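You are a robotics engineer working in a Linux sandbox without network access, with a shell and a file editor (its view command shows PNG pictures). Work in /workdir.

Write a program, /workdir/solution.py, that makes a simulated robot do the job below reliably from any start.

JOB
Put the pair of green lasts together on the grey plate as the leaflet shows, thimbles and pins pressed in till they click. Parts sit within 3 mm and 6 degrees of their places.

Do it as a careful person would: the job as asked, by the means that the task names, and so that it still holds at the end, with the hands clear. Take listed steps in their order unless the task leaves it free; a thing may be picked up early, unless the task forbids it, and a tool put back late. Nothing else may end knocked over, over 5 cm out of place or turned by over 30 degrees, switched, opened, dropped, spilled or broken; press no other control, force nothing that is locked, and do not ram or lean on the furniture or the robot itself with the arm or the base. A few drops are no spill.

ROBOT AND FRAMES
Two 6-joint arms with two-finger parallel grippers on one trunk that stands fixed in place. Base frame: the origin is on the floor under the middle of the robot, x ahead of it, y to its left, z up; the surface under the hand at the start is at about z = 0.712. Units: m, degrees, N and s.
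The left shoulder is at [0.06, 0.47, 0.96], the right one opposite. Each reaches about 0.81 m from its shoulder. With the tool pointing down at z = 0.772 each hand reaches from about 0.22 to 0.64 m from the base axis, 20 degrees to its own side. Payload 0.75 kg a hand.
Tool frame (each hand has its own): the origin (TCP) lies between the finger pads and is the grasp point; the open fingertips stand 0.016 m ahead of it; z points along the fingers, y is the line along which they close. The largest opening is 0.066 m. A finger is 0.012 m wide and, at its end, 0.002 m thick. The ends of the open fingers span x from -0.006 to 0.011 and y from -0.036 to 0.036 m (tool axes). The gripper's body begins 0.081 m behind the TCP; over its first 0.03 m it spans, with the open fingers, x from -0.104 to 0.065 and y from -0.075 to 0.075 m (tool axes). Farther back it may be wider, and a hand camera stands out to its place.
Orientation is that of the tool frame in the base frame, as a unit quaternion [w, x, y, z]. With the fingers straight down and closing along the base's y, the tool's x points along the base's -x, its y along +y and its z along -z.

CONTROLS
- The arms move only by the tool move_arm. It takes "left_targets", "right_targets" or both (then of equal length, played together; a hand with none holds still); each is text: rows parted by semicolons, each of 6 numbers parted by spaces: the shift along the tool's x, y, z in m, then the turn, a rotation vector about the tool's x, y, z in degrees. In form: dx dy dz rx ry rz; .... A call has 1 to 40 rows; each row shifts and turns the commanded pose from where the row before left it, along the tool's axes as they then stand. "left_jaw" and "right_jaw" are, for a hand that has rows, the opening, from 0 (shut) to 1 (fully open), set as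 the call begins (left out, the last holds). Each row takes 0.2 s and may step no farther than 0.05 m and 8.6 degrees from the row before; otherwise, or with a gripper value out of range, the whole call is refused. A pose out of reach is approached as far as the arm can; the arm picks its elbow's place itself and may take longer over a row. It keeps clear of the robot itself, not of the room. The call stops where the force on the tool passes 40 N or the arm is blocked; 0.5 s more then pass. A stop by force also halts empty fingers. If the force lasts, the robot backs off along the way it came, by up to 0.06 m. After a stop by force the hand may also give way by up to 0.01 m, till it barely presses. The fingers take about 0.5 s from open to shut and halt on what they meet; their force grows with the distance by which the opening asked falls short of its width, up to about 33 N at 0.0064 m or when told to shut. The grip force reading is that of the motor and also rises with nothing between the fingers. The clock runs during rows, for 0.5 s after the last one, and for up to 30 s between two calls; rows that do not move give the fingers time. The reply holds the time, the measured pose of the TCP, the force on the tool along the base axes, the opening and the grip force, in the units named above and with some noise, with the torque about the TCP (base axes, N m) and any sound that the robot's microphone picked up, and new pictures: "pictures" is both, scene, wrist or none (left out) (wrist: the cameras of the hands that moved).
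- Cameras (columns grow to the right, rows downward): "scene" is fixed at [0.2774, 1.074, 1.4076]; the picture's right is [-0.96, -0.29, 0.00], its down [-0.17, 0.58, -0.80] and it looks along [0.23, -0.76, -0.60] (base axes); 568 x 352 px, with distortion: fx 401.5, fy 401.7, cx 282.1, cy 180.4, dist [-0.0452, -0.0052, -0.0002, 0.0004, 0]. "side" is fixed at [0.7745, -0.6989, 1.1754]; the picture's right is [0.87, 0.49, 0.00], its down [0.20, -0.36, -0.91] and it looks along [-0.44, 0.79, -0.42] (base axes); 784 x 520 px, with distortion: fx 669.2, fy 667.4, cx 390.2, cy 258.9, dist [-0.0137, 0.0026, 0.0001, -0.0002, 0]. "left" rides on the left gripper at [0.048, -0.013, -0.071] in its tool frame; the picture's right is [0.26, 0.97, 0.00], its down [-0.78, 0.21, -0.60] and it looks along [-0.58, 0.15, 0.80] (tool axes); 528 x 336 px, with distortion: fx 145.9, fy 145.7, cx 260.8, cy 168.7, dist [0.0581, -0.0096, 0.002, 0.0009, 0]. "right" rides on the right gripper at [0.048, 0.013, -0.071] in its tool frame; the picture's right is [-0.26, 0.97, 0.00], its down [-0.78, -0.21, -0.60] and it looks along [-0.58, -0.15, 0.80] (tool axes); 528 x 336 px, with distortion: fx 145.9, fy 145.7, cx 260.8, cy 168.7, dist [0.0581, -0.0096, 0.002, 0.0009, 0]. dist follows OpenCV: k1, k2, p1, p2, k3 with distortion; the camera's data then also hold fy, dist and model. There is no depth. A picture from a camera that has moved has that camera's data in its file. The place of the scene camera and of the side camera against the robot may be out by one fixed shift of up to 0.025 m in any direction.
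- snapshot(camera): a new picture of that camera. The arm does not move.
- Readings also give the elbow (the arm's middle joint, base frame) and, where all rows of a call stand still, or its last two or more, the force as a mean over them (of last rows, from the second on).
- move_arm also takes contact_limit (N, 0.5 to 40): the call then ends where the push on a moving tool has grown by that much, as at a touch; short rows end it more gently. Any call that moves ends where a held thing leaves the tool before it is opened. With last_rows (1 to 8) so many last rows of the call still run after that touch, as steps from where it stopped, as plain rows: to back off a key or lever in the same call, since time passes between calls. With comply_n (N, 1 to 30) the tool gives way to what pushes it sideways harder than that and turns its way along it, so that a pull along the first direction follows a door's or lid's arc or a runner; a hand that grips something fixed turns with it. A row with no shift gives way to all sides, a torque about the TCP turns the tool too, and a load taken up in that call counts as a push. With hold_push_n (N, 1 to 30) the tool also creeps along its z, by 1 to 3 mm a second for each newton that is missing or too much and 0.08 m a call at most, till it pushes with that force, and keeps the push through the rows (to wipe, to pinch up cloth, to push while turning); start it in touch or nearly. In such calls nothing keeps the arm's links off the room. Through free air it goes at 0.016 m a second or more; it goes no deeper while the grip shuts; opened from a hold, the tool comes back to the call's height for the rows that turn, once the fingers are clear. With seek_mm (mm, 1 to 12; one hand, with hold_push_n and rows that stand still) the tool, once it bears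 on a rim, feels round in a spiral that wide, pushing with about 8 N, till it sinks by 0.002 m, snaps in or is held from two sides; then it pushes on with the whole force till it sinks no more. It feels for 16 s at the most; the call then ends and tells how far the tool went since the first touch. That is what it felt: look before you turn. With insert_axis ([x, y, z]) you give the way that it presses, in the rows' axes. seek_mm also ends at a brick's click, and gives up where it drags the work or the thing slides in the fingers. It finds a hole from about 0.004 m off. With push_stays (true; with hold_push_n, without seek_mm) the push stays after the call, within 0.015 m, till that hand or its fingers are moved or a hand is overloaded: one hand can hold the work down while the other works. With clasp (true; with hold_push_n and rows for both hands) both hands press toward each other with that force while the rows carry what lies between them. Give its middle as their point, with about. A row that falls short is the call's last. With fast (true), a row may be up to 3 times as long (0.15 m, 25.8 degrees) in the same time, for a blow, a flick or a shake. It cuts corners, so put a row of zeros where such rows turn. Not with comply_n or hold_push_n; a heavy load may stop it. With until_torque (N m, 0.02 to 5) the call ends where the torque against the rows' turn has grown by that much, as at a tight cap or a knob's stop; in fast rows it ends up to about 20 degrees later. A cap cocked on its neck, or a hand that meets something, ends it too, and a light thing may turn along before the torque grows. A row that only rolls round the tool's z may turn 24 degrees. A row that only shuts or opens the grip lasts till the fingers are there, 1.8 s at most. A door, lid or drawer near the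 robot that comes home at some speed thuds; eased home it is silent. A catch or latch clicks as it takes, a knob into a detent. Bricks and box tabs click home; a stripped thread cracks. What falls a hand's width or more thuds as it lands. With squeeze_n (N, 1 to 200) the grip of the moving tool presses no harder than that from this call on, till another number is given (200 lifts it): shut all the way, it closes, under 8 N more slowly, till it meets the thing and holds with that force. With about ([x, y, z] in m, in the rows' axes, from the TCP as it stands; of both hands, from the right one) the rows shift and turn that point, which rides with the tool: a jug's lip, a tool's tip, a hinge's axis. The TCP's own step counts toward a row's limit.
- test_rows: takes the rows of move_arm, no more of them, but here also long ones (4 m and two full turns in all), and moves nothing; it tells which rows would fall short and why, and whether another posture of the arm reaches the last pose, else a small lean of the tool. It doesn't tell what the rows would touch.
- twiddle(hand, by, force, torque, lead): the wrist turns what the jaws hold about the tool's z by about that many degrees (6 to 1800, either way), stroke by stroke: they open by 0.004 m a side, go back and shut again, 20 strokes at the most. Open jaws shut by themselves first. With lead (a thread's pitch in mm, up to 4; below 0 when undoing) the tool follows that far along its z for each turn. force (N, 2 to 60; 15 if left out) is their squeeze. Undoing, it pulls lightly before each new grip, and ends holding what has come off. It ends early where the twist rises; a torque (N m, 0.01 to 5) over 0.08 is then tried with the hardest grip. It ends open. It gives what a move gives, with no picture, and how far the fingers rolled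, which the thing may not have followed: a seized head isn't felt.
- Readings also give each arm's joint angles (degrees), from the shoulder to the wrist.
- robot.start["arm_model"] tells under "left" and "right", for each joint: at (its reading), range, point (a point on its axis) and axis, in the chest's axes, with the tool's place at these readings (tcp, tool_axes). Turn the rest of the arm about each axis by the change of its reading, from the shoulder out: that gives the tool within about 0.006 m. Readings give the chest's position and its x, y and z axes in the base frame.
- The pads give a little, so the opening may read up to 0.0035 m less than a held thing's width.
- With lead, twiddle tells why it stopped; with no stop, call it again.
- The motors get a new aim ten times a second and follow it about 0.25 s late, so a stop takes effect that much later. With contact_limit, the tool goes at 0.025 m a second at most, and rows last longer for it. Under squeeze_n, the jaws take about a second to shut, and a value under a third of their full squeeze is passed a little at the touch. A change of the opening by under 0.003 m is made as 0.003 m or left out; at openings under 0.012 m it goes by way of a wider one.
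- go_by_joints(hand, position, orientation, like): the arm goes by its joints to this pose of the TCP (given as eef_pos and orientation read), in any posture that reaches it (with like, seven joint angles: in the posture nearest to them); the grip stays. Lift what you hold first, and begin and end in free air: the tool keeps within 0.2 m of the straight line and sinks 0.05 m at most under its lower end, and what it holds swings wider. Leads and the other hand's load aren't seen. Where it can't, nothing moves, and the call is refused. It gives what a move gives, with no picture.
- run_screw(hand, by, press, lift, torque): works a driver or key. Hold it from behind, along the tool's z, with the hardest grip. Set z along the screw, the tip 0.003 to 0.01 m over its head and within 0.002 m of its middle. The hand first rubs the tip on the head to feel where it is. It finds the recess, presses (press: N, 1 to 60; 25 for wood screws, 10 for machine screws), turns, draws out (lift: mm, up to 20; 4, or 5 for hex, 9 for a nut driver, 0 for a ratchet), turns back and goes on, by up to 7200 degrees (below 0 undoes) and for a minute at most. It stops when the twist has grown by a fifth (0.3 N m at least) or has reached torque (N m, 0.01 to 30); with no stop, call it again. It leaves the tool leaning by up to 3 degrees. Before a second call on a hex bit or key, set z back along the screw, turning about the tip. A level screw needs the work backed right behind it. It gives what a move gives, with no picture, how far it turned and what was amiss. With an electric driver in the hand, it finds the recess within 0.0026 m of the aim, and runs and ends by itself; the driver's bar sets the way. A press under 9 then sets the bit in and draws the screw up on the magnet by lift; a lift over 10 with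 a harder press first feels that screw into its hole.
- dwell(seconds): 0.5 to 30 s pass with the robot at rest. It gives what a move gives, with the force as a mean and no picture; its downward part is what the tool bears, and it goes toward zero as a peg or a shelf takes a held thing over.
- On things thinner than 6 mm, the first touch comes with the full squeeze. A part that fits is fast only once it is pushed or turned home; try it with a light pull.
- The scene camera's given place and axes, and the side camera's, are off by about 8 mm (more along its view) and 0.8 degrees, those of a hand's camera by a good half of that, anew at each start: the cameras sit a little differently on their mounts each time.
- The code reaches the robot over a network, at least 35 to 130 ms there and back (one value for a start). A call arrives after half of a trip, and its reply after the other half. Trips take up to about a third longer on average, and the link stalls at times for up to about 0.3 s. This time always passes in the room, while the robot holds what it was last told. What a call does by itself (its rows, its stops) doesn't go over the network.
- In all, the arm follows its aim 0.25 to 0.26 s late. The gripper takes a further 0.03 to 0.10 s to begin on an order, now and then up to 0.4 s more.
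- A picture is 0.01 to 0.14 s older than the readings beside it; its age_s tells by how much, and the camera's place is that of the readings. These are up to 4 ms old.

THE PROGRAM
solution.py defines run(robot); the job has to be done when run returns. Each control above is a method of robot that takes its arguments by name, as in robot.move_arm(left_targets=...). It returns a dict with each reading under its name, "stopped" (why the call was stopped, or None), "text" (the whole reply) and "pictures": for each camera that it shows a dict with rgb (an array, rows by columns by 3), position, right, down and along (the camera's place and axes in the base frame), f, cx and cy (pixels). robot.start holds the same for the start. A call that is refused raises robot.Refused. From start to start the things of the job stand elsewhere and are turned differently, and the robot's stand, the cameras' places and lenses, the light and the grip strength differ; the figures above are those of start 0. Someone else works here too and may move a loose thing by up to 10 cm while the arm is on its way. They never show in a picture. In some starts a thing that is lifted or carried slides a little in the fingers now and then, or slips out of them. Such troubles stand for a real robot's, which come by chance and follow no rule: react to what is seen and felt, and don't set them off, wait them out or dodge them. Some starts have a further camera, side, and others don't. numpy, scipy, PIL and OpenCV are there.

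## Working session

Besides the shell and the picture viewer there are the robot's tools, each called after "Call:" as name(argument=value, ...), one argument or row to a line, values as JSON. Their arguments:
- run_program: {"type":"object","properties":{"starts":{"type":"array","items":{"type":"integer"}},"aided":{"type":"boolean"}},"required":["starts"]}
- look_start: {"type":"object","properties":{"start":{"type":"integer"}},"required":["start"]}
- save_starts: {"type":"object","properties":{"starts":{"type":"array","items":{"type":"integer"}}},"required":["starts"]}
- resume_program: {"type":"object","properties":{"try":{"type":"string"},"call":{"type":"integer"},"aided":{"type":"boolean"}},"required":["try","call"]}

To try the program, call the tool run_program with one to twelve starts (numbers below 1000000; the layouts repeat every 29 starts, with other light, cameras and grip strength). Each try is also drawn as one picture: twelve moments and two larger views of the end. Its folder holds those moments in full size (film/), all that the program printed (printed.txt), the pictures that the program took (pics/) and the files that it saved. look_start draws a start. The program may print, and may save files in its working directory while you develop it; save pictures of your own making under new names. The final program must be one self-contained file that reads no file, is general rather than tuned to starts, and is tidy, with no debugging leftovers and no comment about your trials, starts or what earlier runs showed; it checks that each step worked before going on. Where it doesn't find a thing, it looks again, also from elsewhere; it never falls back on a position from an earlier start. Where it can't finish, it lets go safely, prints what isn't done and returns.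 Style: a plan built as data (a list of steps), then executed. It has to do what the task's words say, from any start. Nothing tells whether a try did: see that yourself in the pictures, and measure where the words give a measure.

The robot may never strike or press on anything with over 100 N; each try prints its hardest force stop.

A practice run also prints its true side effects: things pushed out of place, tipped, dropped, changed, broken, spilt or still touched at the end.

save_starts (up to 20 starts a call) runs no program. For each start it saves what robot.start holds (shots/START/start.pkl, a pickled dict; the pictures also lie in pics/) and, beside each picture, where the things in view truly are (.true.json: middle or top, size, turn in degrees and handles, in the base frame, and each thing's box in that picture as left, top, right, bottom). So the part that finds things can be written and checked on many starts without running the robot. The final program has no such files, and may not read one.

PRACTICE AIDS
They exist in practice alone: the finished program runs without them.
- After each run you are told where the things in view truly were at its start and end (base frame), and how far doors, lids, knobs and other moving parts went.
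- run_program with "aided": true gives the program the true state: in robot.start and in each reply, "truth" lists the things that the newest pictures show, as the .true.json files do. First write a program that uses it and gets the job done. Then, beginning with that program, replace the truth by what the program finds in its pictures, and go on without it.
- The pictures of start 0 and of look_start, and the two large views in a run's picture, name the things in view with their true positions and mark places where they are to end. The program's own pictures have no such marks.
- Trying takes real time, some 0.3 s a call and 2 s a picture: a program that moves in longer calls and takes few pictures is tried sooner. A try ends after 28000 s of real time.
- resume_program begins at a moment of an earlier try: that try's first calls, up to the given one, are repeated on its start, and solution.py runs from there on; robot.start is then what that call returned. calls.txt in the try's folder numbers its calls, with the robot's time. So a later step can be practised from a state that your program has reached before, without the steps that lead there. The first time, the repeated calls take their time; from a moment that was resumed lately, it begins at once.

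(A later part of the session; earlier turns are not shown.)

View /workdir/tmp/a.png

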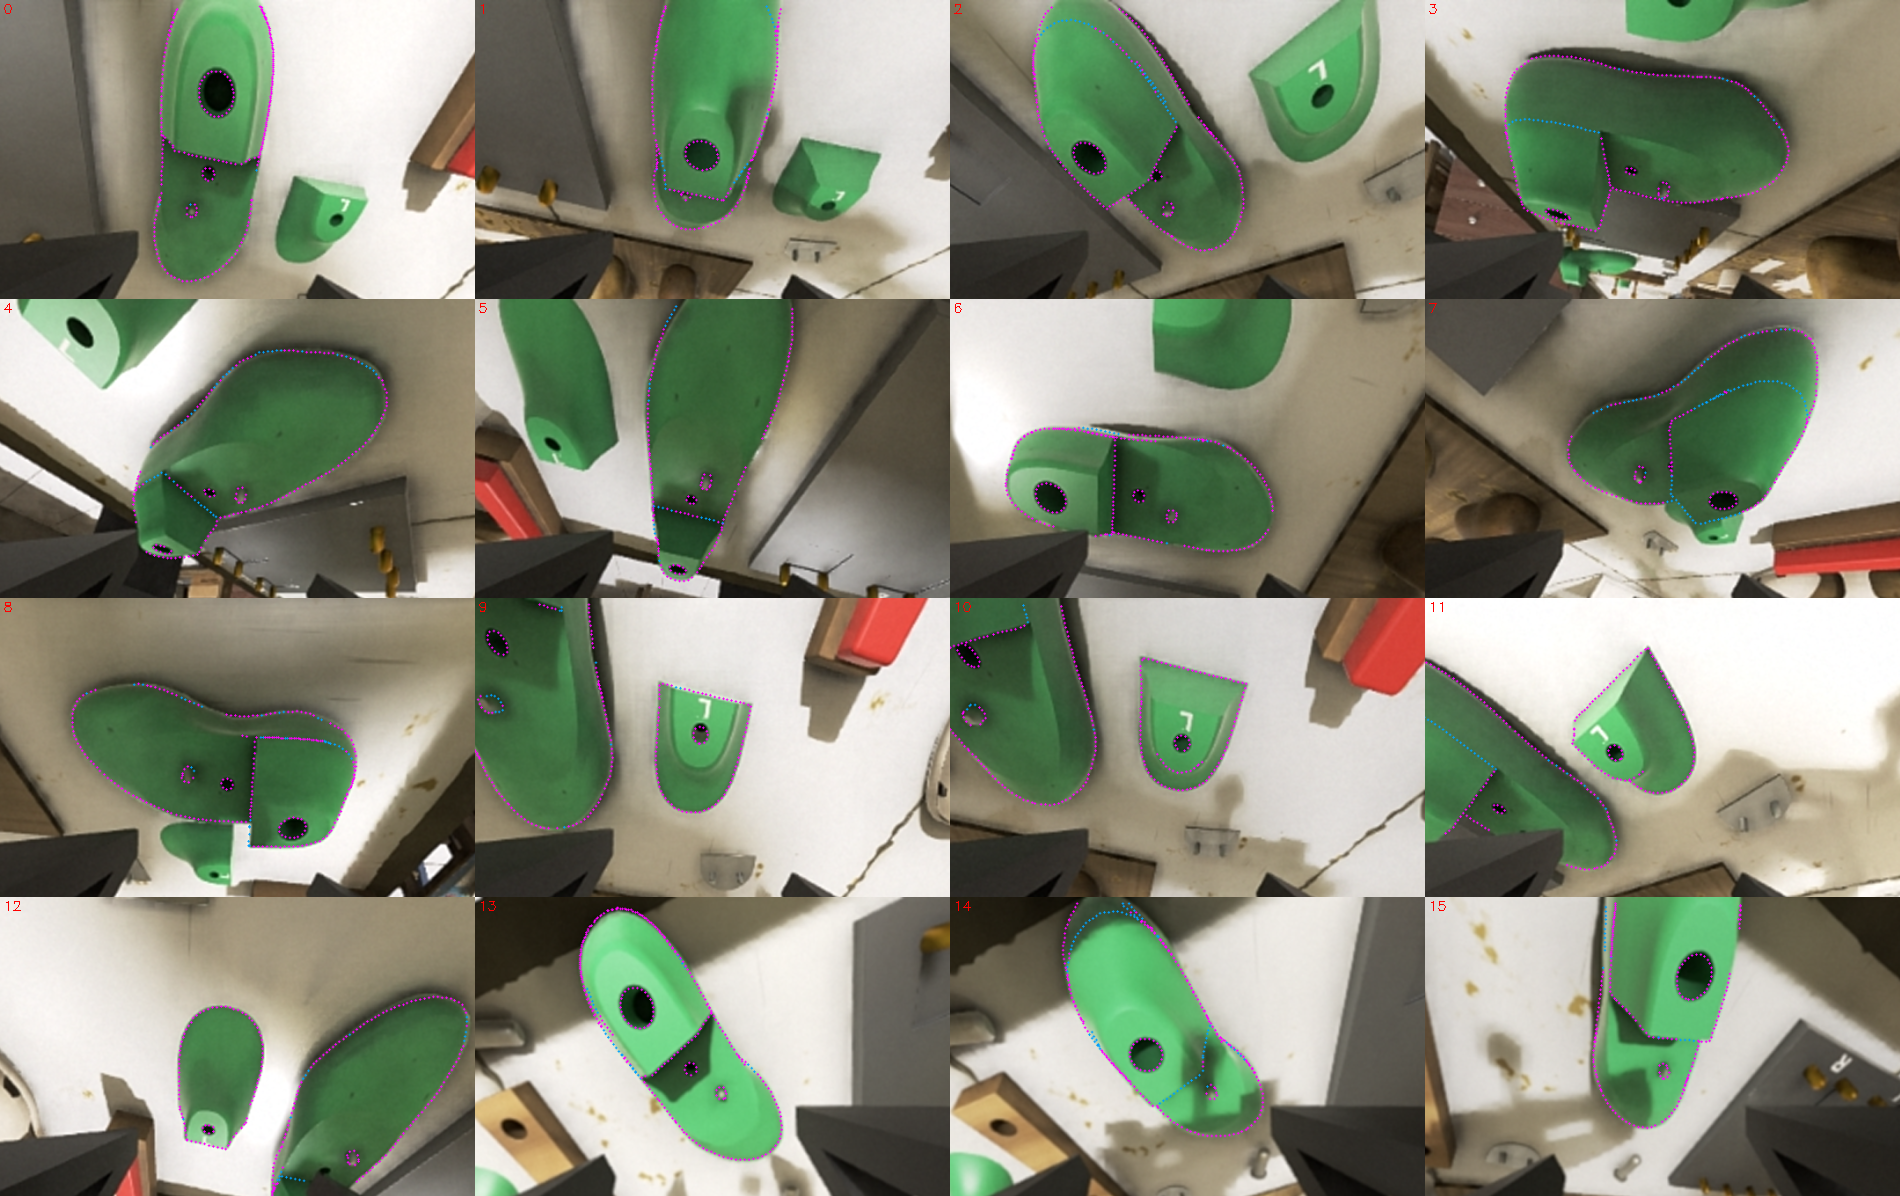

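```bash
cd /workdir; cat > tmp/lay2.py <<'E'
import json,glob,numpy as np
def things(s):
    T={}
    for f in glob.glob(f'/workdir/shots/{s}/pics/*.true.json'):
        for t in json.load(open(f))['things']: T[t['name'],tuple(t['centre'])]=t
    return list(T.values())
if __name__=='__main__':
  for s in range(29):
    T=things(s); P=[t for t in T if t['name']=='pairing plate'][0]['centre']
    d=lambda p,sy:np.hypot(p[0]-.06,p[1]-sy*.47)
    o=f"{s:2d} {P[0]:.2f},{P[1]:5.2f} L>Lpin {d((P[0]-.01,P[1]+.043),1):.2f} R>Rpin {d((P[0]-.01,P[1]-.043),-1):.2f} R>Lpin {d((P[0]-.01,P[1]+.043),-1):.2f} |"
    for n,k in(('heel plate','h'),('left last body','LB'),('right last body','RB'),('left instep block','lb'),('right instep block','rb'),('steel thimble','t'),('pin rack','r'),('pair tie','T')):
        for t in T:
            if t['name']==n: c=t['centre']; o+=f" {k}({(c[0]-P[0])*100:.0f},{(c[1]-P[1])*100:.0f},{t['yaw']:.0f})"
    print(o)
E
python3 tmp/lay2.py
```

```text
 0 0.45, 0.02 L>Lpin 0.56 R>Rpin 0.59 R>Lpin 0.66 | h(8,24,24) h(-12,-2,-8) LB(-1,14,1) RB(-3,-14,1) lb(-1,22,3) rb(0,-22,1) t(8,-20,14) t(-13,-23,143) r(1,-33,-101) T(-5,29,-2)Traceback (most recent call last):
  File "/workdir/tmp/lay2.py", line 9, in <module>
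    T=things(s); P=[t for t in T if t['name']=='pairing plate'][0]['centre']
                   ~~~~~~~~~~~~~~~~~~~~~~~~~~~~~~~~~~~~~~~~~~~~^^^
IndexError: list index out of range
```

```bash
cd /workdir; cat tmp/lay.py; python3 tmp/lay.py | cut -c1-260
```

```text
import json,glob,pickle
for s in range(29):
    th={}
    for f in glob.glob(f'shots/{s}/pics/*.true.json'):
        for t in json.load(open(f))['things']:
            if 'size' in t: th[(t['name'],tuple(t['centre']))]=t
    d=pickle.load(open(f'shots/{s}/start.pkl','rb'))
    print('== start',s,list(d['pictures']),d['left_eef_pos'],d['right_eef_pos'],d['chest position'],d['chest axes'][0])
    for k in sorted(th):
        t=th[k]
        if s<4: print('   ',t['name'],t['centre'],t['size'],t['yaw'],t['tilt'],t['foot_top_z'])
    if s>=4: print('   ','; '.join(f"{''.join(w[:2] for w in th[k]['name'].split())} {th[k]['centre'][0]:.3f},{th[k]['centre'][1]:.3f},{th[k]['yaw']:.0f}"+(f"/{th[k]['tilt']}" if th[k]['tilt'] else '') for k in sorted(th)), 'z',[th[k]['foot_top_z'][0] for k in th if k[0]=='pairing plate'])
== start 0 ['scene', 'right', 'left', 'side'] [0.3213, 0.1494, 1.0382] [0.3312, -0.1259, 0.9867] [-0.0001, 0.0001, 0.9601] [1.0, -0.0004, 0.0]
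    brass pin [0.437, -0.306, 0.745] [0.013, 0.013, 0.059] -101.0 0 [0.716, 0.775]
    brass pin [0.48, -0.314, 0.745] [0.013, 0.013, 0.059] -101.0 0 [0.716, 0.775]
    heel plate [0.333, -0.005, 0.718] [0.032, 0.04, 0.013] -8.0 0 [0.712, 0.725]
    heel plate [0.535, 0.26, 0.718] [0.032, 0.04, 0.013] 24.0 0 [0.712, 0.725]
    left instep block [0.445, 0.239, 0.727] [0.062, 0.047, 0.031] 3.0 0 [0.712, 0.743]
    left last body [0.449, 0.161, 0.744] [0.145, 0.06, 0.063] 1.0 0 [0.712, 0.775]
    pair tie [0.4, 0.308, 0.734] [0.108, 0.016, 0.036] -2.0 0 [0.716, 0.752]
    pairing plate [0.454, 0.02, 0.727] [0.18, 0.176, 0.03] -90.0 0 [0.712, 0.742]
    pin rack [0.459, -0.31, 0.723] [0.03, 0.17, 0.022] -101.0 0 [0.712, 0.734]
    right instep block [0.457, -0.199, 0.727] [0.062, 0.047, 0.031] 1.0 0 [0.712, 0.743]
    right last body [0.422, -0.118, 0.744] [0.145, 0.06, 0.063] 1.0 0 [0.712, 0.775]
    right shoe last [0.407, 0.403, 0.748] [0.145, 0.06, 0.063] -2.0 0 [0.717, 0.78]
    steel thimble [0.324, -0.207, 0.719] [0.016, 0.016, 0.032] 143.0 86 [0.707, 0.73]
    steel thimble [0.533, -0.179, 0.719] [0.016, 0.016, 0.032] 14.0 86 [0.707, 0.73]
    tie rest [0.4, 0.308, 0.723] [0.11, 0.026, 0.022] -2.0 0 [0.712, 0.734]
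== start 1 ['scene', 'right', 'left', 'side'] [0.4149, 0.2222, 0.9562] [0.3344, -0.1168, 1.0022] [-0.0, -0.0001, 0.96] [1.0, 0.0, 0.0]
    brass pin [0.332, -0.275, 0.745] [0.013, 0.013, 0.059] -90.0 0 [0.716, 0.775]
    brass pin [0.376, -0.275, 0.745] [0.013, 0.013, 0.059] -90.0 0 [0.716, 0.775]
    heel plate [0.242, -0.218, 0.718] [0.032, 0.04, 0.013] -160.0 0 [0.712, 0.725]
    heel plate [0.416, 0.197, 0.718] [0.032, 0.04, 0.013] 13.0 0 [0.712, 0.725]
    left instep block [0.304, 0.252, 0.727] [0.062, 0.047, 0.031] 0.0 0 [0.712, 0.743]
    left last body [0.306, 0.177, 0.744] [0.145, 0.06, 0.063] 3.0 0 [0.712, 0.775]
    left shoe last [0.59, 0.089, 0.749] [0.145, 0.06, 0.063] -3.0 0 [0.718, 0.781]
    pair tie [0.373, 0.32, 0.734] [0.108, 0.016, 0.036] -7.0 0 [0.716, 0.752]
    right instep block [0.324, -0.213, 0.727] [0.062, 0.047, 0.031] 1.0 0 [0.712, 0.743]
    right last body [0.375, -0.129, 0.744] [0.145, 0.06, 0.063] 6.0 0 [0.712, 0.775]
    right shoe last [0.307, 0.403, 0.748] [0.145, 0.06, 0.063] -2.0 0 [0.717, 0.78]
    right shoe last [0.585, 0.181, 0.749] [0.145, 0.06, 0.063] 3.0 0 [0.718, 0.781]
    steel thimble [0.243, -0.124, 0.719] [0.016, 0.016, 0.032] -148.0 86 [0.707, 0.73]
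    steel thimble [0.267, -0.339, 0.719] [0.016, 0.016, 0.032] 91.0 86 [0.707, 0.73]
    tie rest [0.373, 0.32, 0.723] [0.11, 0.026, 0.022] -7.0 0 [0.712, 0.734]
== start 2 ['scene', 'right', 'left', 'side'] [0.4283, 0.3144, 1.0304] [0.2869, -0.0361, 0.9217] [-0.0, -0.0001, 0.9601] [1.0, -0.0004, 0.0]
    brass pin [0.451, -0.18, 0.745] [0.013, 0.013, 0.059] -85.0 0 [0.716, 0.775]
    brass pin [0.494, -0.177, 0.745] [0.013, 0.013, 0.059] -85.0 0 [0.716, 0.775]
    heel plate [0.383, -0.284, 0.718] [0.032, 0.04, 0.013] 112.0 0 [0.712, 0.725]
    heel plate [0.432, 0.351, 0.718] [0.032, 0.04, 0.013] -136.0 0 [0.712, 0.725]
    left instep block [0.347, 0.371, 0.727] [0.062, 0.047, 0.031] 10.0 0 [0.712, 0.743]
    left last body [0.442, 0.272, 0.744] [0.145, 0.06, 0.063] -6.0 0 [0.712, 0.775]
    pair tie [0.466, 0.409, 0.734] [0.108, 0.016, 0.036] 5.0 0 [0.716, 0.752]
    pairing plate [0.454, 0.12, 0.727] [0.18, 0.176, 0.03] -90.0 0 [0.712, 0.742]
    pin rack [0.473, -0.178, 0.723] [0.03, 0.17, 0.022] -85.0 0 [0.712, 0.734]
    right instep block [0.395, -0.085, 0.727] [0.062, 0.047, 0.031] 14.0 0 [0.712, 0.743]
    right last body [0.486, -0.062, 0.743] [0.145, 0.06, 0.063] 95.0 0 [0.712, 0.775]
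    right shoe last [0.407, 0.503, 0.748] [0.145, 0.06, 0.063] -2.0 0 [0.717, 0.78]
    steel thimble [0.373, -0.01, 0.719] [0.016, 0.016, 0.032] 120.0 86 [0.707, 0.73]
    steel thimble [0.485, -0.239, 0.719] [0.016, 0.016, 0.032] -80.0 86 [0.707, 0.73]
    tie rest [0.466, 0.409, 0.723] [0.11, 0.026, 0.022] 5.0 0 [0.712, 0.734]
== start 3 ['scene', 'right', 'left', 'side'] [0.4404, 0.2832, 0.9614] [0.3349, -0.1165, 1.0337] [-0.0001, 0.0001, 0.96] [1.0, -0.0004, 0.0]
    brass pin [0.457, -0.267, 0.745] [0.013, 0.013, 0.059] -90.0 0 [0.716, 0.775]
    brass pin [0.501, -0.267, 0.745] [0.013, 0.013, 0.059] -90.0 0 [0.716, 0.775]
    heel plate [0.483, -0.145, 0.718] [0.032, 0.04, 0.013] 170.0 0 [0.712, 0.725]
    heel plate [0.532, 0.302, 0.718] [0.032, 0.04, 0.013] 38.0 0 [0.712, 0.725]
    left instep block [0.367, 0.307, 0.727] [0.062, 0.047, 0.031] -5.0 0 [0.712, 0.743]
    left last body [0.432, 0.222, 0.744] [0.145, 0.06, 0.063] -8.0 0 [0.712, 0.775]
    pair tie [0.449, 0.364, 0.734] [0.108, 0.016, 0.036] -1.0 0 [0.716, 0.752]
    pairing plate [0.454, 0.07, 0.727] [0.18, 0.176, 0.03] -90.0 0 [0.712, 0.742]
    right instep block [0.383, -0.161, 0.727] [0.062, 0.047, 0.031] 1.0 0 [0.712, 0.743]
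    right last body [0.46, -0.068, 0.744] [0.145, 0.06, 0.063] 1.0 0 [0.712, 0.775]
    right lasted sandal [0.407, 0.451, 0.747] [0.153, 0.073, 0.07] -2.0 0 [0.712, 0.782]
    right shoe last [0.407, 0.453, 0.748] [0.145, 0.06, 0.063] -2.0 0 [0.717, 0.78]
    steel thimble [0.337, -0.236, 0.719] [0.016, 0.016, 0.032] -152.0 86 [0.707, 0.73]
    steel thimble [0.42, -0.358, 0.719] [0.016, 0.016, 0.032] 112.0 86 [0.707, 0.73]
    tie rest [0.449, 0.364, 0.723] [0.11, 0.026, 0.022] -1.0 0 [0.712, 0.734]
== start 4 ['scene', 'right', 'left', 'side'] [0.3201, 0.1518, 1.0159] [0.3885, -0.1547, 0.9655] [0.0, 0.0, 0.9601] [1.0, -0.0004, 0.0]
    brpi 0.332,-0.275,-90; brpi 0.376,-0.275,-90; hepl 0.265,-0.109,165; hepl 0.370,0.257,-9; leinbl 0.295,0.276,18; lelabo 0.301,0.176,4; pati 0.415,0.331,0; papl 0.354,0.020,-90; pira 0.354,-0.275,-90; riin 0.580,-0.230,0/180; riinbl 0.424,-0.380,-14; rilabo
== start 5 ['scene', 'right', 'left', 'side'] [0.3507, 0.0471, 0.963] [0.4181, -0.3357, 0.9733] [-0.0001, -0.0, 0.9599] [1.0, -0.0004, 0.0]
    brpi 0.389,-0.410,-85; brpi 0.433,-0.406,-85; hepl 0.291,0.067,39; hepl 0.461,-0.327,-94; leinbl 0.443,0.159,4; lelabo 0.421,0.077,4; pati 0.377,0.226,6; papl 0.404,-0.080,-90; pira 0.411,-0.408,-85; riin 0.630,-0.330,0/180; riinbl 0.288,-0.303,-91; rilabo
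== start 6 ['scene', 'right', 'left', 'side'] [0.3913, 0.1472, 0.9674] [0.3763, -0.1807, 0.9705] [-0.0, 0.0001, 0.9601] [1.0, -0.0004, 0.0]
    brpi 0.379,-0.329,-89; brpi 0.423,-0.328,-89; hepl 0.439,-0.409,120; hepl 0.460,0.195,-2; leinbl 0.310,0.182,-77; lelabo 0.431,0.125,-2; pati 0.366,0.262,11; papl 0.404,-0.030,-90; pira 0.401,-0.329,-89; riinbl 0.365,-0.256,2; rilabo 0.367,-0.178,6; rishla
== start 7 ['scene', 'right', 'left', 'side'] [0.3659, 0.2014, 0.9649] [0.3263, -0.1372, 1.0321] [-0.0, 0.0001, 0.9601] [1.0, -0.0004, 0.0]
    brpi 0.389,-0.241,-88; brpi 0.433,-0.240,-88; hepl 0.519,0.287,-144; hepl 0.540,-0.213,-47; leinbl 0.419,0.246,15; lelabo 0.444,0.164,-3; pati 0.421,0.312,-6; papl 0.454,0.020,-90; riinbl 0.507,-0.316,-80; rilabo 0.464,-0.124,-174; rilasa 0.407,0.401,-2; r
== start 8 ['scene', 'right', 'left', 'side'] [0.3686, 0.1965, 0.9666] [0.3456, -0.0767, 0.9861] [0.0001, 0.0001, 0.9601] [1.0, -0.0004, 0.0]
    brpi 0.412,-0.212,-88; brpi 0.456,-0.210,-88; hepl 0.314,-0.336,55; hepl 0.389,0.295,147; leinbl 0.291,0.231,99; lelabo 0.410,0.216,-2; pati 0.403,0.364,2; papl 0.404,0.070,-90; pira 0.434,-0.211,-88; riinbl 0.453,-0.290,-149; rilabo 0.380,-0.106,9; rishla
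== start 9 ['scene', 'right', 'left', 'side'] [0.3685, 0.199, 0.9903] [0.279, -0.0771, 1.0471] [-0.0001, -0.0001, 0.9601] [1.0, -0.0004, 0.0]
    brpi 0.411,-0.290,-88; brpi 0.455,-0.289,-88; hepl 0.523,0.237,35; hepl 0.540,-0.189,-20; leinbl 0.378,0.250,1; lelabo 0.438,0.162,2; pati 0.468,0.314,5; papl 0.454,0.020,-90; riinbl 0.555,-0.376,97; rilabo 0.415,-0.127,0; rilasa 0.407,0.401,-2; rishla 0.4
== start 10 ['scene', 'right', 'left', 'side'] [0.3316, 0.1245, 1.0044] [0.4076, -0.2171, 0.9518] [0.0, 0.0001, 0.9601] [1.0, -0.0004, 0.0]
    brpi 0.382,-0.325,-90; brpi 0.426,-0.325,-90; hepl 0.311,-0.164,-70; hepl 0.446,0.210,-65; leinbl 0.345,0.233,11; lelabo 0.436,0.125,11; pati 0.470,0.269,0; papl 0.404,-0.030,-90; pira 0.404,-0.325,-90; riin 0.630,-0.280,0/180; riinbl 0.337,-0.403,48; rila
== start 11 ['scene', 'right', 'left', 'side'] [0.3882, 0.1544, 0.9815] [0.3855, -0.1616, 0.9582] [0.0001, 0.0, 0.9601] [1.0, -0.0004, 0.0]
    brpi 0.332,-0.275,-90; brpi 0.376,-0.275,-90; hepl 0.438,-0.220,-11; hepl 0.452,0.287,-169; leinbl 0.384,0.250,2; lelabo 0.365,0.175,2; leshla 0.590,0.089,-3; pati 0.278,0.302,-1; papl 0.354,0.020,-90; pira 0.354,-0.275,-90; riinbl 0.329,-0.351,138; rilabo
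== start 12 ['scene', 'right', 'left', 'side'] [0.3756, 0.2642, 0.9945] [0.2829, -0.0631, 1.047] [0.0001, 0.0001, 0.9602] [1.0, 0.0, 0.0]
    brpi 0.347,-0.242,-89; brpi 0.391,-0.241,-89; hepl 0.451,0.310,93; hepl 0.504,-0.193,10; leinbl 0.287,0.326,-108; lelabo 0.414,0.221,-12; pati 0.448,0.369,4; papl 0.404,0.070,-90; riinbl 0.421,-0.174,14; rilabo 0.402,-0.074,-3; rilasa 0.357,0.451,-2; rishl
== start 13 ['scene', 'right', 'left', 'side'] [0.3269, 0.136, 0.9926] [0.3546, -0.2217, 0.9888] [0.0, -0.0001, 0.96] [1.0, -0.0004, 0.0]
    brpi 0.423,-0.322,-92; brpi 0.467,-0.324,-92; hepl 0.320,0.078,-76; hepl 0.417,-0.243,56; leinbl 0.434,0.204,5; lelabo 0.459,0.128,3; pati 0.480,0.273,7; papl 0.454,-0.030,-90; pira 0.445,-0.323,-92; riinbl 0.496,-0.452,-26; rilabo 0.469,-0.167,1; rishla 0
== start 14 ['scene', 'right', 'left', 'side'] [0.3225, 0.1466, 1.0331] [0.3295, -0.1296, 0.9916] [0.0001, 0.0, 0.9599] [1.0, 0.0, 0.0]
    brpi 0.382,-0.275,-90; brpi 0.426,-0.275,-90; hepl 0.289,0.282,-31; hepl 0.438,-0.411,153; leinbl 0.281,0.182,94; lelabo 0.413,0.198,-8; pati 0.388,0.315,11; papl 0.404,0.020,-90; pira 0.404,-0.275,-90; riinbl 0.354,-0.212,0; rilabo 0.405,-0.137,5; rishla 
== start 15 ['scene', 'right', 'left', 'side'] [0.3634, 0.3492, 1.0262] [0.2887, -0.0131, 0.9917] [0.0001, 0.0001, 0.9599] [1.0, -0.0004, 0.0]
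    brpi 0.400,-0.188,-100; brpi 0.443,-0.195,-100; hepl 0.273,-0.074,-51; hepl 0.428,0.351,121; leinbl 0.351,0.349,9; lelabo 0.416,0.269,1; pati 0.409,0.421,13; papl 0.404,0.120,-90; riinbl 0.406,-0.113,14; rilabo 0.404,-0.031,0; rilasa 0.357,0.501,-2; rishla
== start 16 ['scene', 'right', 'left', 'side'] [0.3992, 0.1239, 0.9504] [0.3751, -0.1843, 1.0085] [-0.0001, -0.0001, 0.9601] [1.0, -0.0004, 0.0]
    brpi 0.387,-0.326,-88; brpi 0.431,-0.325,-88; hepl 0.298,-0.184,-63; hepl 0.500,0.238,-6; leinbl 0.311,0.196,77; lelabo 0.366,0.111,-2; pati 0.348,0.270,2; papl 0.404,-0.030,-90; riinbl 0.354,-0.262,0; rilabo 0.417,-0.183,-4; rishla 0.357,0.353,-2; rishla 
== start 17 ['scene', 'right', 'left', 'side'] [0.3975, 0.2845, 0.9527] [0.3436, -0.0865, 1.0148] [-0.0, 0.0001, 0.9599] [1.0, -0.0004, 0.0]
    brpi 0.416,-0.251,-93; brpi 0.460,-0.254,-93; hepl 0.346,0.215,-91; hepl 0.379,-0.190,-74; leinbl 0.348,0.334,1; lelabo 0.483,0.233,160; pati 0.455,0.354,17; riinbl 0.387,-0.325,-89; rilabo 0.396,-0.084,-179; rilasa 0.407,0.451,-2; rishla 0.407,0.453,-2; s
== start 18 ['scene', 'right', 'left', 'side'] [0.3416, 0.0926, 1.0273] [0.3734, -0.1887, 1.0237] [-0.0001, 0.0, 0.9601] [1.0, -0.0004, 0.0]
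    brpi 0.432,-0.375,-90; brpi 0.476,-0.375,-90; hepl 0.510,0.161,27; hepl 0.546,-0.319,34; leinbl 0.423,0.161,5; lelabo 0.465,0.080,-1; pati 0.488,0.224,4; papl 0.454,-0.080,-90; pira 0.454,-0.375,-90; riinbl 0.424,-0.310,22; rilabo 0.475,-0.225,2; rishla 0.
== start 19 ['scene', 'right', 'left', 'side'] [0.4581, 0.3037, 0.9966] [0.2834, -0.0616, 1.0158] [-0.0001, -0.0, 0.9601] [1.0, 0.0, 0.0]
    brpi 0.282,-0.225,-90; brpi 0.326,-0.225,-90; hepl 0.213,-0.294,-66; hepl 0.372,0.283,-16; leinbl 0.266,0.295,4; lelabo 0.259,0.213,180; leshla 0.540,0.139,-3; pati 0.271,0.381,1; papl 0.304,0.070,-90; pira 0.304,-0.225,-90; riinbl 0.212,-0.161,17; rilabo 
== start 20 ['scene', 'right', 'left', 'side'] [0.3775, 0.18, 0.9732] [0.3389, -0.1017, 1.003] [0.0, -0.0, 0.9599] [1.0, 0.0, 0.0]
    brpi 0.437,-0.269,-92; brpi 0.480,-0.271,-92; hepl 0.363,0.250,-24; hepl 0.398,-0.366,73; leinbl 0.468,0.250,-172; lelabo 0.452,0.163,2; pati 0.466,0.322,7; papl 0.454,0.020,-90; riinbl 0.447,-0.203,-7; rilabo 0.439,-0.123,4; rilasa 0.407,0.401,-2; rishla 
== start 21 ['scene', 'right', 'left', 'side'] [0.365, 0.204, 0.9558] [0.3275, -0.1343, 1.0471] [-0.0001, 0.0, 0.9599] [1.0, -0.0004, 0.0]
    brpi 0.397,-0.274,-85; brpi 0.441,-0.271,-85; hepl 0.310,-0.345,-65; hepl 0.486,0.253,-92; leinbl 0.292,0.260,68; lelabo 0.401,0.164,175; pati 0.495,0.319,6; papl 0.404,0.020,-90; riinbl 0.281,-0.201,-88; rilabo 0.448,-0.164,-35; rilasa 0.357,0.401,-2; ris
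== start 22 ['scene', 'right', 'left', 'side'] [0.3504, 0.0527, 1.0322] [0.4358, -0.3333, 0.9985] [-0.0, -0.0, 0.96] [1.0, -0.0004, 0.0]
    brpi 0.382,-0.375,-90; brpi 0.426,-0.375,-90; hepl 0.291,-0.272,-81; hepl 0.446,0.148,67; lacr 0.640,-0.445,0; leinbl 0.362,0.158,-1; lelabo 0.431,0.067,3; pati 0.395,0.219,-8; papl 0.404,-0.080,-90; pira 0.404,-0.375,-90; riin 0.630,-0.330,0/180; riinbl 0
== start 23 ['scene', 'right', 'left', 'side'] [0.4738, 0.3331, 1.0013] [0.4025, -0.1123, 0.966] [0.0002, 0.0, 0.96] [1.0, -0.0004, 0.0]
    brpi 0.382,-0.215,-100; brpi 0.425,-0.223,-100; hepl 0.292,0.196,180; hepl 0.294,-0.070,-59; le 0.590,0.540,-90; leinbl 0.321,0.297,166; lelabo 0.428,0.215,-1; pati 0.362,0.361,4; papl 0.404,0.070,-90; pira 0.403,-0.219,-100; riinbl 0.492,-0.314,4; rilabo 
== start 24 ['scene', 'right', 'left', 'side'] [0.4338, 0.2408, 0.9494] [0.3424, -0.0894, 0.9968] [-0.0, 0.0, 0.96] [1.0, -0.0004, 0.0]
    brpi 0.339,-0.224,-95; brpi 0.382,-0.228,-95; hepl 0.303,-0.307,-63; hepl 0.367,0.288,72; leinbl 0.267,0.249,-171; lelabo 0.403,0.218,-179; leshla 0.590,0.139,-3; pati 0.322,0.349,12; papl 0.354,0.070,-90; pira 0.360,-0.226,-95; riinbl 0.449,-0.096,-87; ri
== start 25 ['scene', 'right', 'left', 'side'] [0.3674, 0.1997, 1.0228] [0.3467, -0.0707, 0.9625] [0.0, -0.0002, 0.96] [1.0, -0.0004, 0.0]
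    brpi 0.454,-0.217,-75; brpi 0.497,-0.206,-75; hepl 0.336,-0.174,48; hepl 0.549,0.303,-92; leinbl 0.346,0.298,63; lelabo 0.488,0.224,-9; pati 0.539,0.360,3; papl 0.454,0.070,-90; pira 0.475,-0.211,-75; riinbl 0.555,-0.302,-2; rilabo 0.448,-0.076,7; rishla 0
== start 26 ['scene', 'right', 'left', 'side'] [0.3497, 0.0587, 1.0277] [0.3985, -0.2929, 1.0316] [-0.0001, 0.0001, 0.9599] [1.0, -0.0004, 0.0]
    brpi 0.468,-0.361,-98; brpi 0.511,-0.367,-98; hepl 0.372,-0.157,46; hepl 0.603,0.130,95; leinbl 0.509,0.153,15; lelabo 0.480,0.066,5; pati 0.529,0.223,-9; papl 0.504,-0.080,-90; pira 0.489,-0.364,-98; riinbl 0.568,-0.506,-176; rilabo 0.480,-0.267,-14; rish
== start 27 ['scene', 'right', 'left', 'side'] [0.3239, 0.1435, 1.0313] [0.3539, -0.2224, 1.0171] [-0.0, 0.0001, 0.9599] [1.0, -0.0004, 0.0]
    brpi 0.432,-0.325,-90; brpi 0.476,-0.325,-90; hepl 0.415,-0.411,166; hepl 0.427,0.187,-92; leinbl 0.523,0.175,37; lelabo 0.395,0.113,4; pati 0.515,0.275,-9; papl 0.454,-0.030,-90; pira 0.454,-0.325,-90; riinbl 0.464,-0.255,-151; rilabo 0.435,-0.166,0; rila
== start 28 ['scene', 'right', 'left', 'side'] [0.3266, 0.1366, 1.0021] [0.3306, -0.1268, 1.0147] [-0.0001, 0.0001, 0.9601] [1.0, -0.0004, 0.0]
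    brpi 0.468,-0.281,-86; brpi 0.512,-0.278,-86; hepl 0.598,0.285,-134; hepl 0.600,-0.349,44; leinbl 0.373,0.252,80; lelabo 0.543,0.179,180; pati 0.503,0.300,30; papl 0.504,0.020,-90; pira 0.490,-0.280,-86; riinbl 0.437,-0.204,173; rilabo 0.523,-0.127,-3; ris
```

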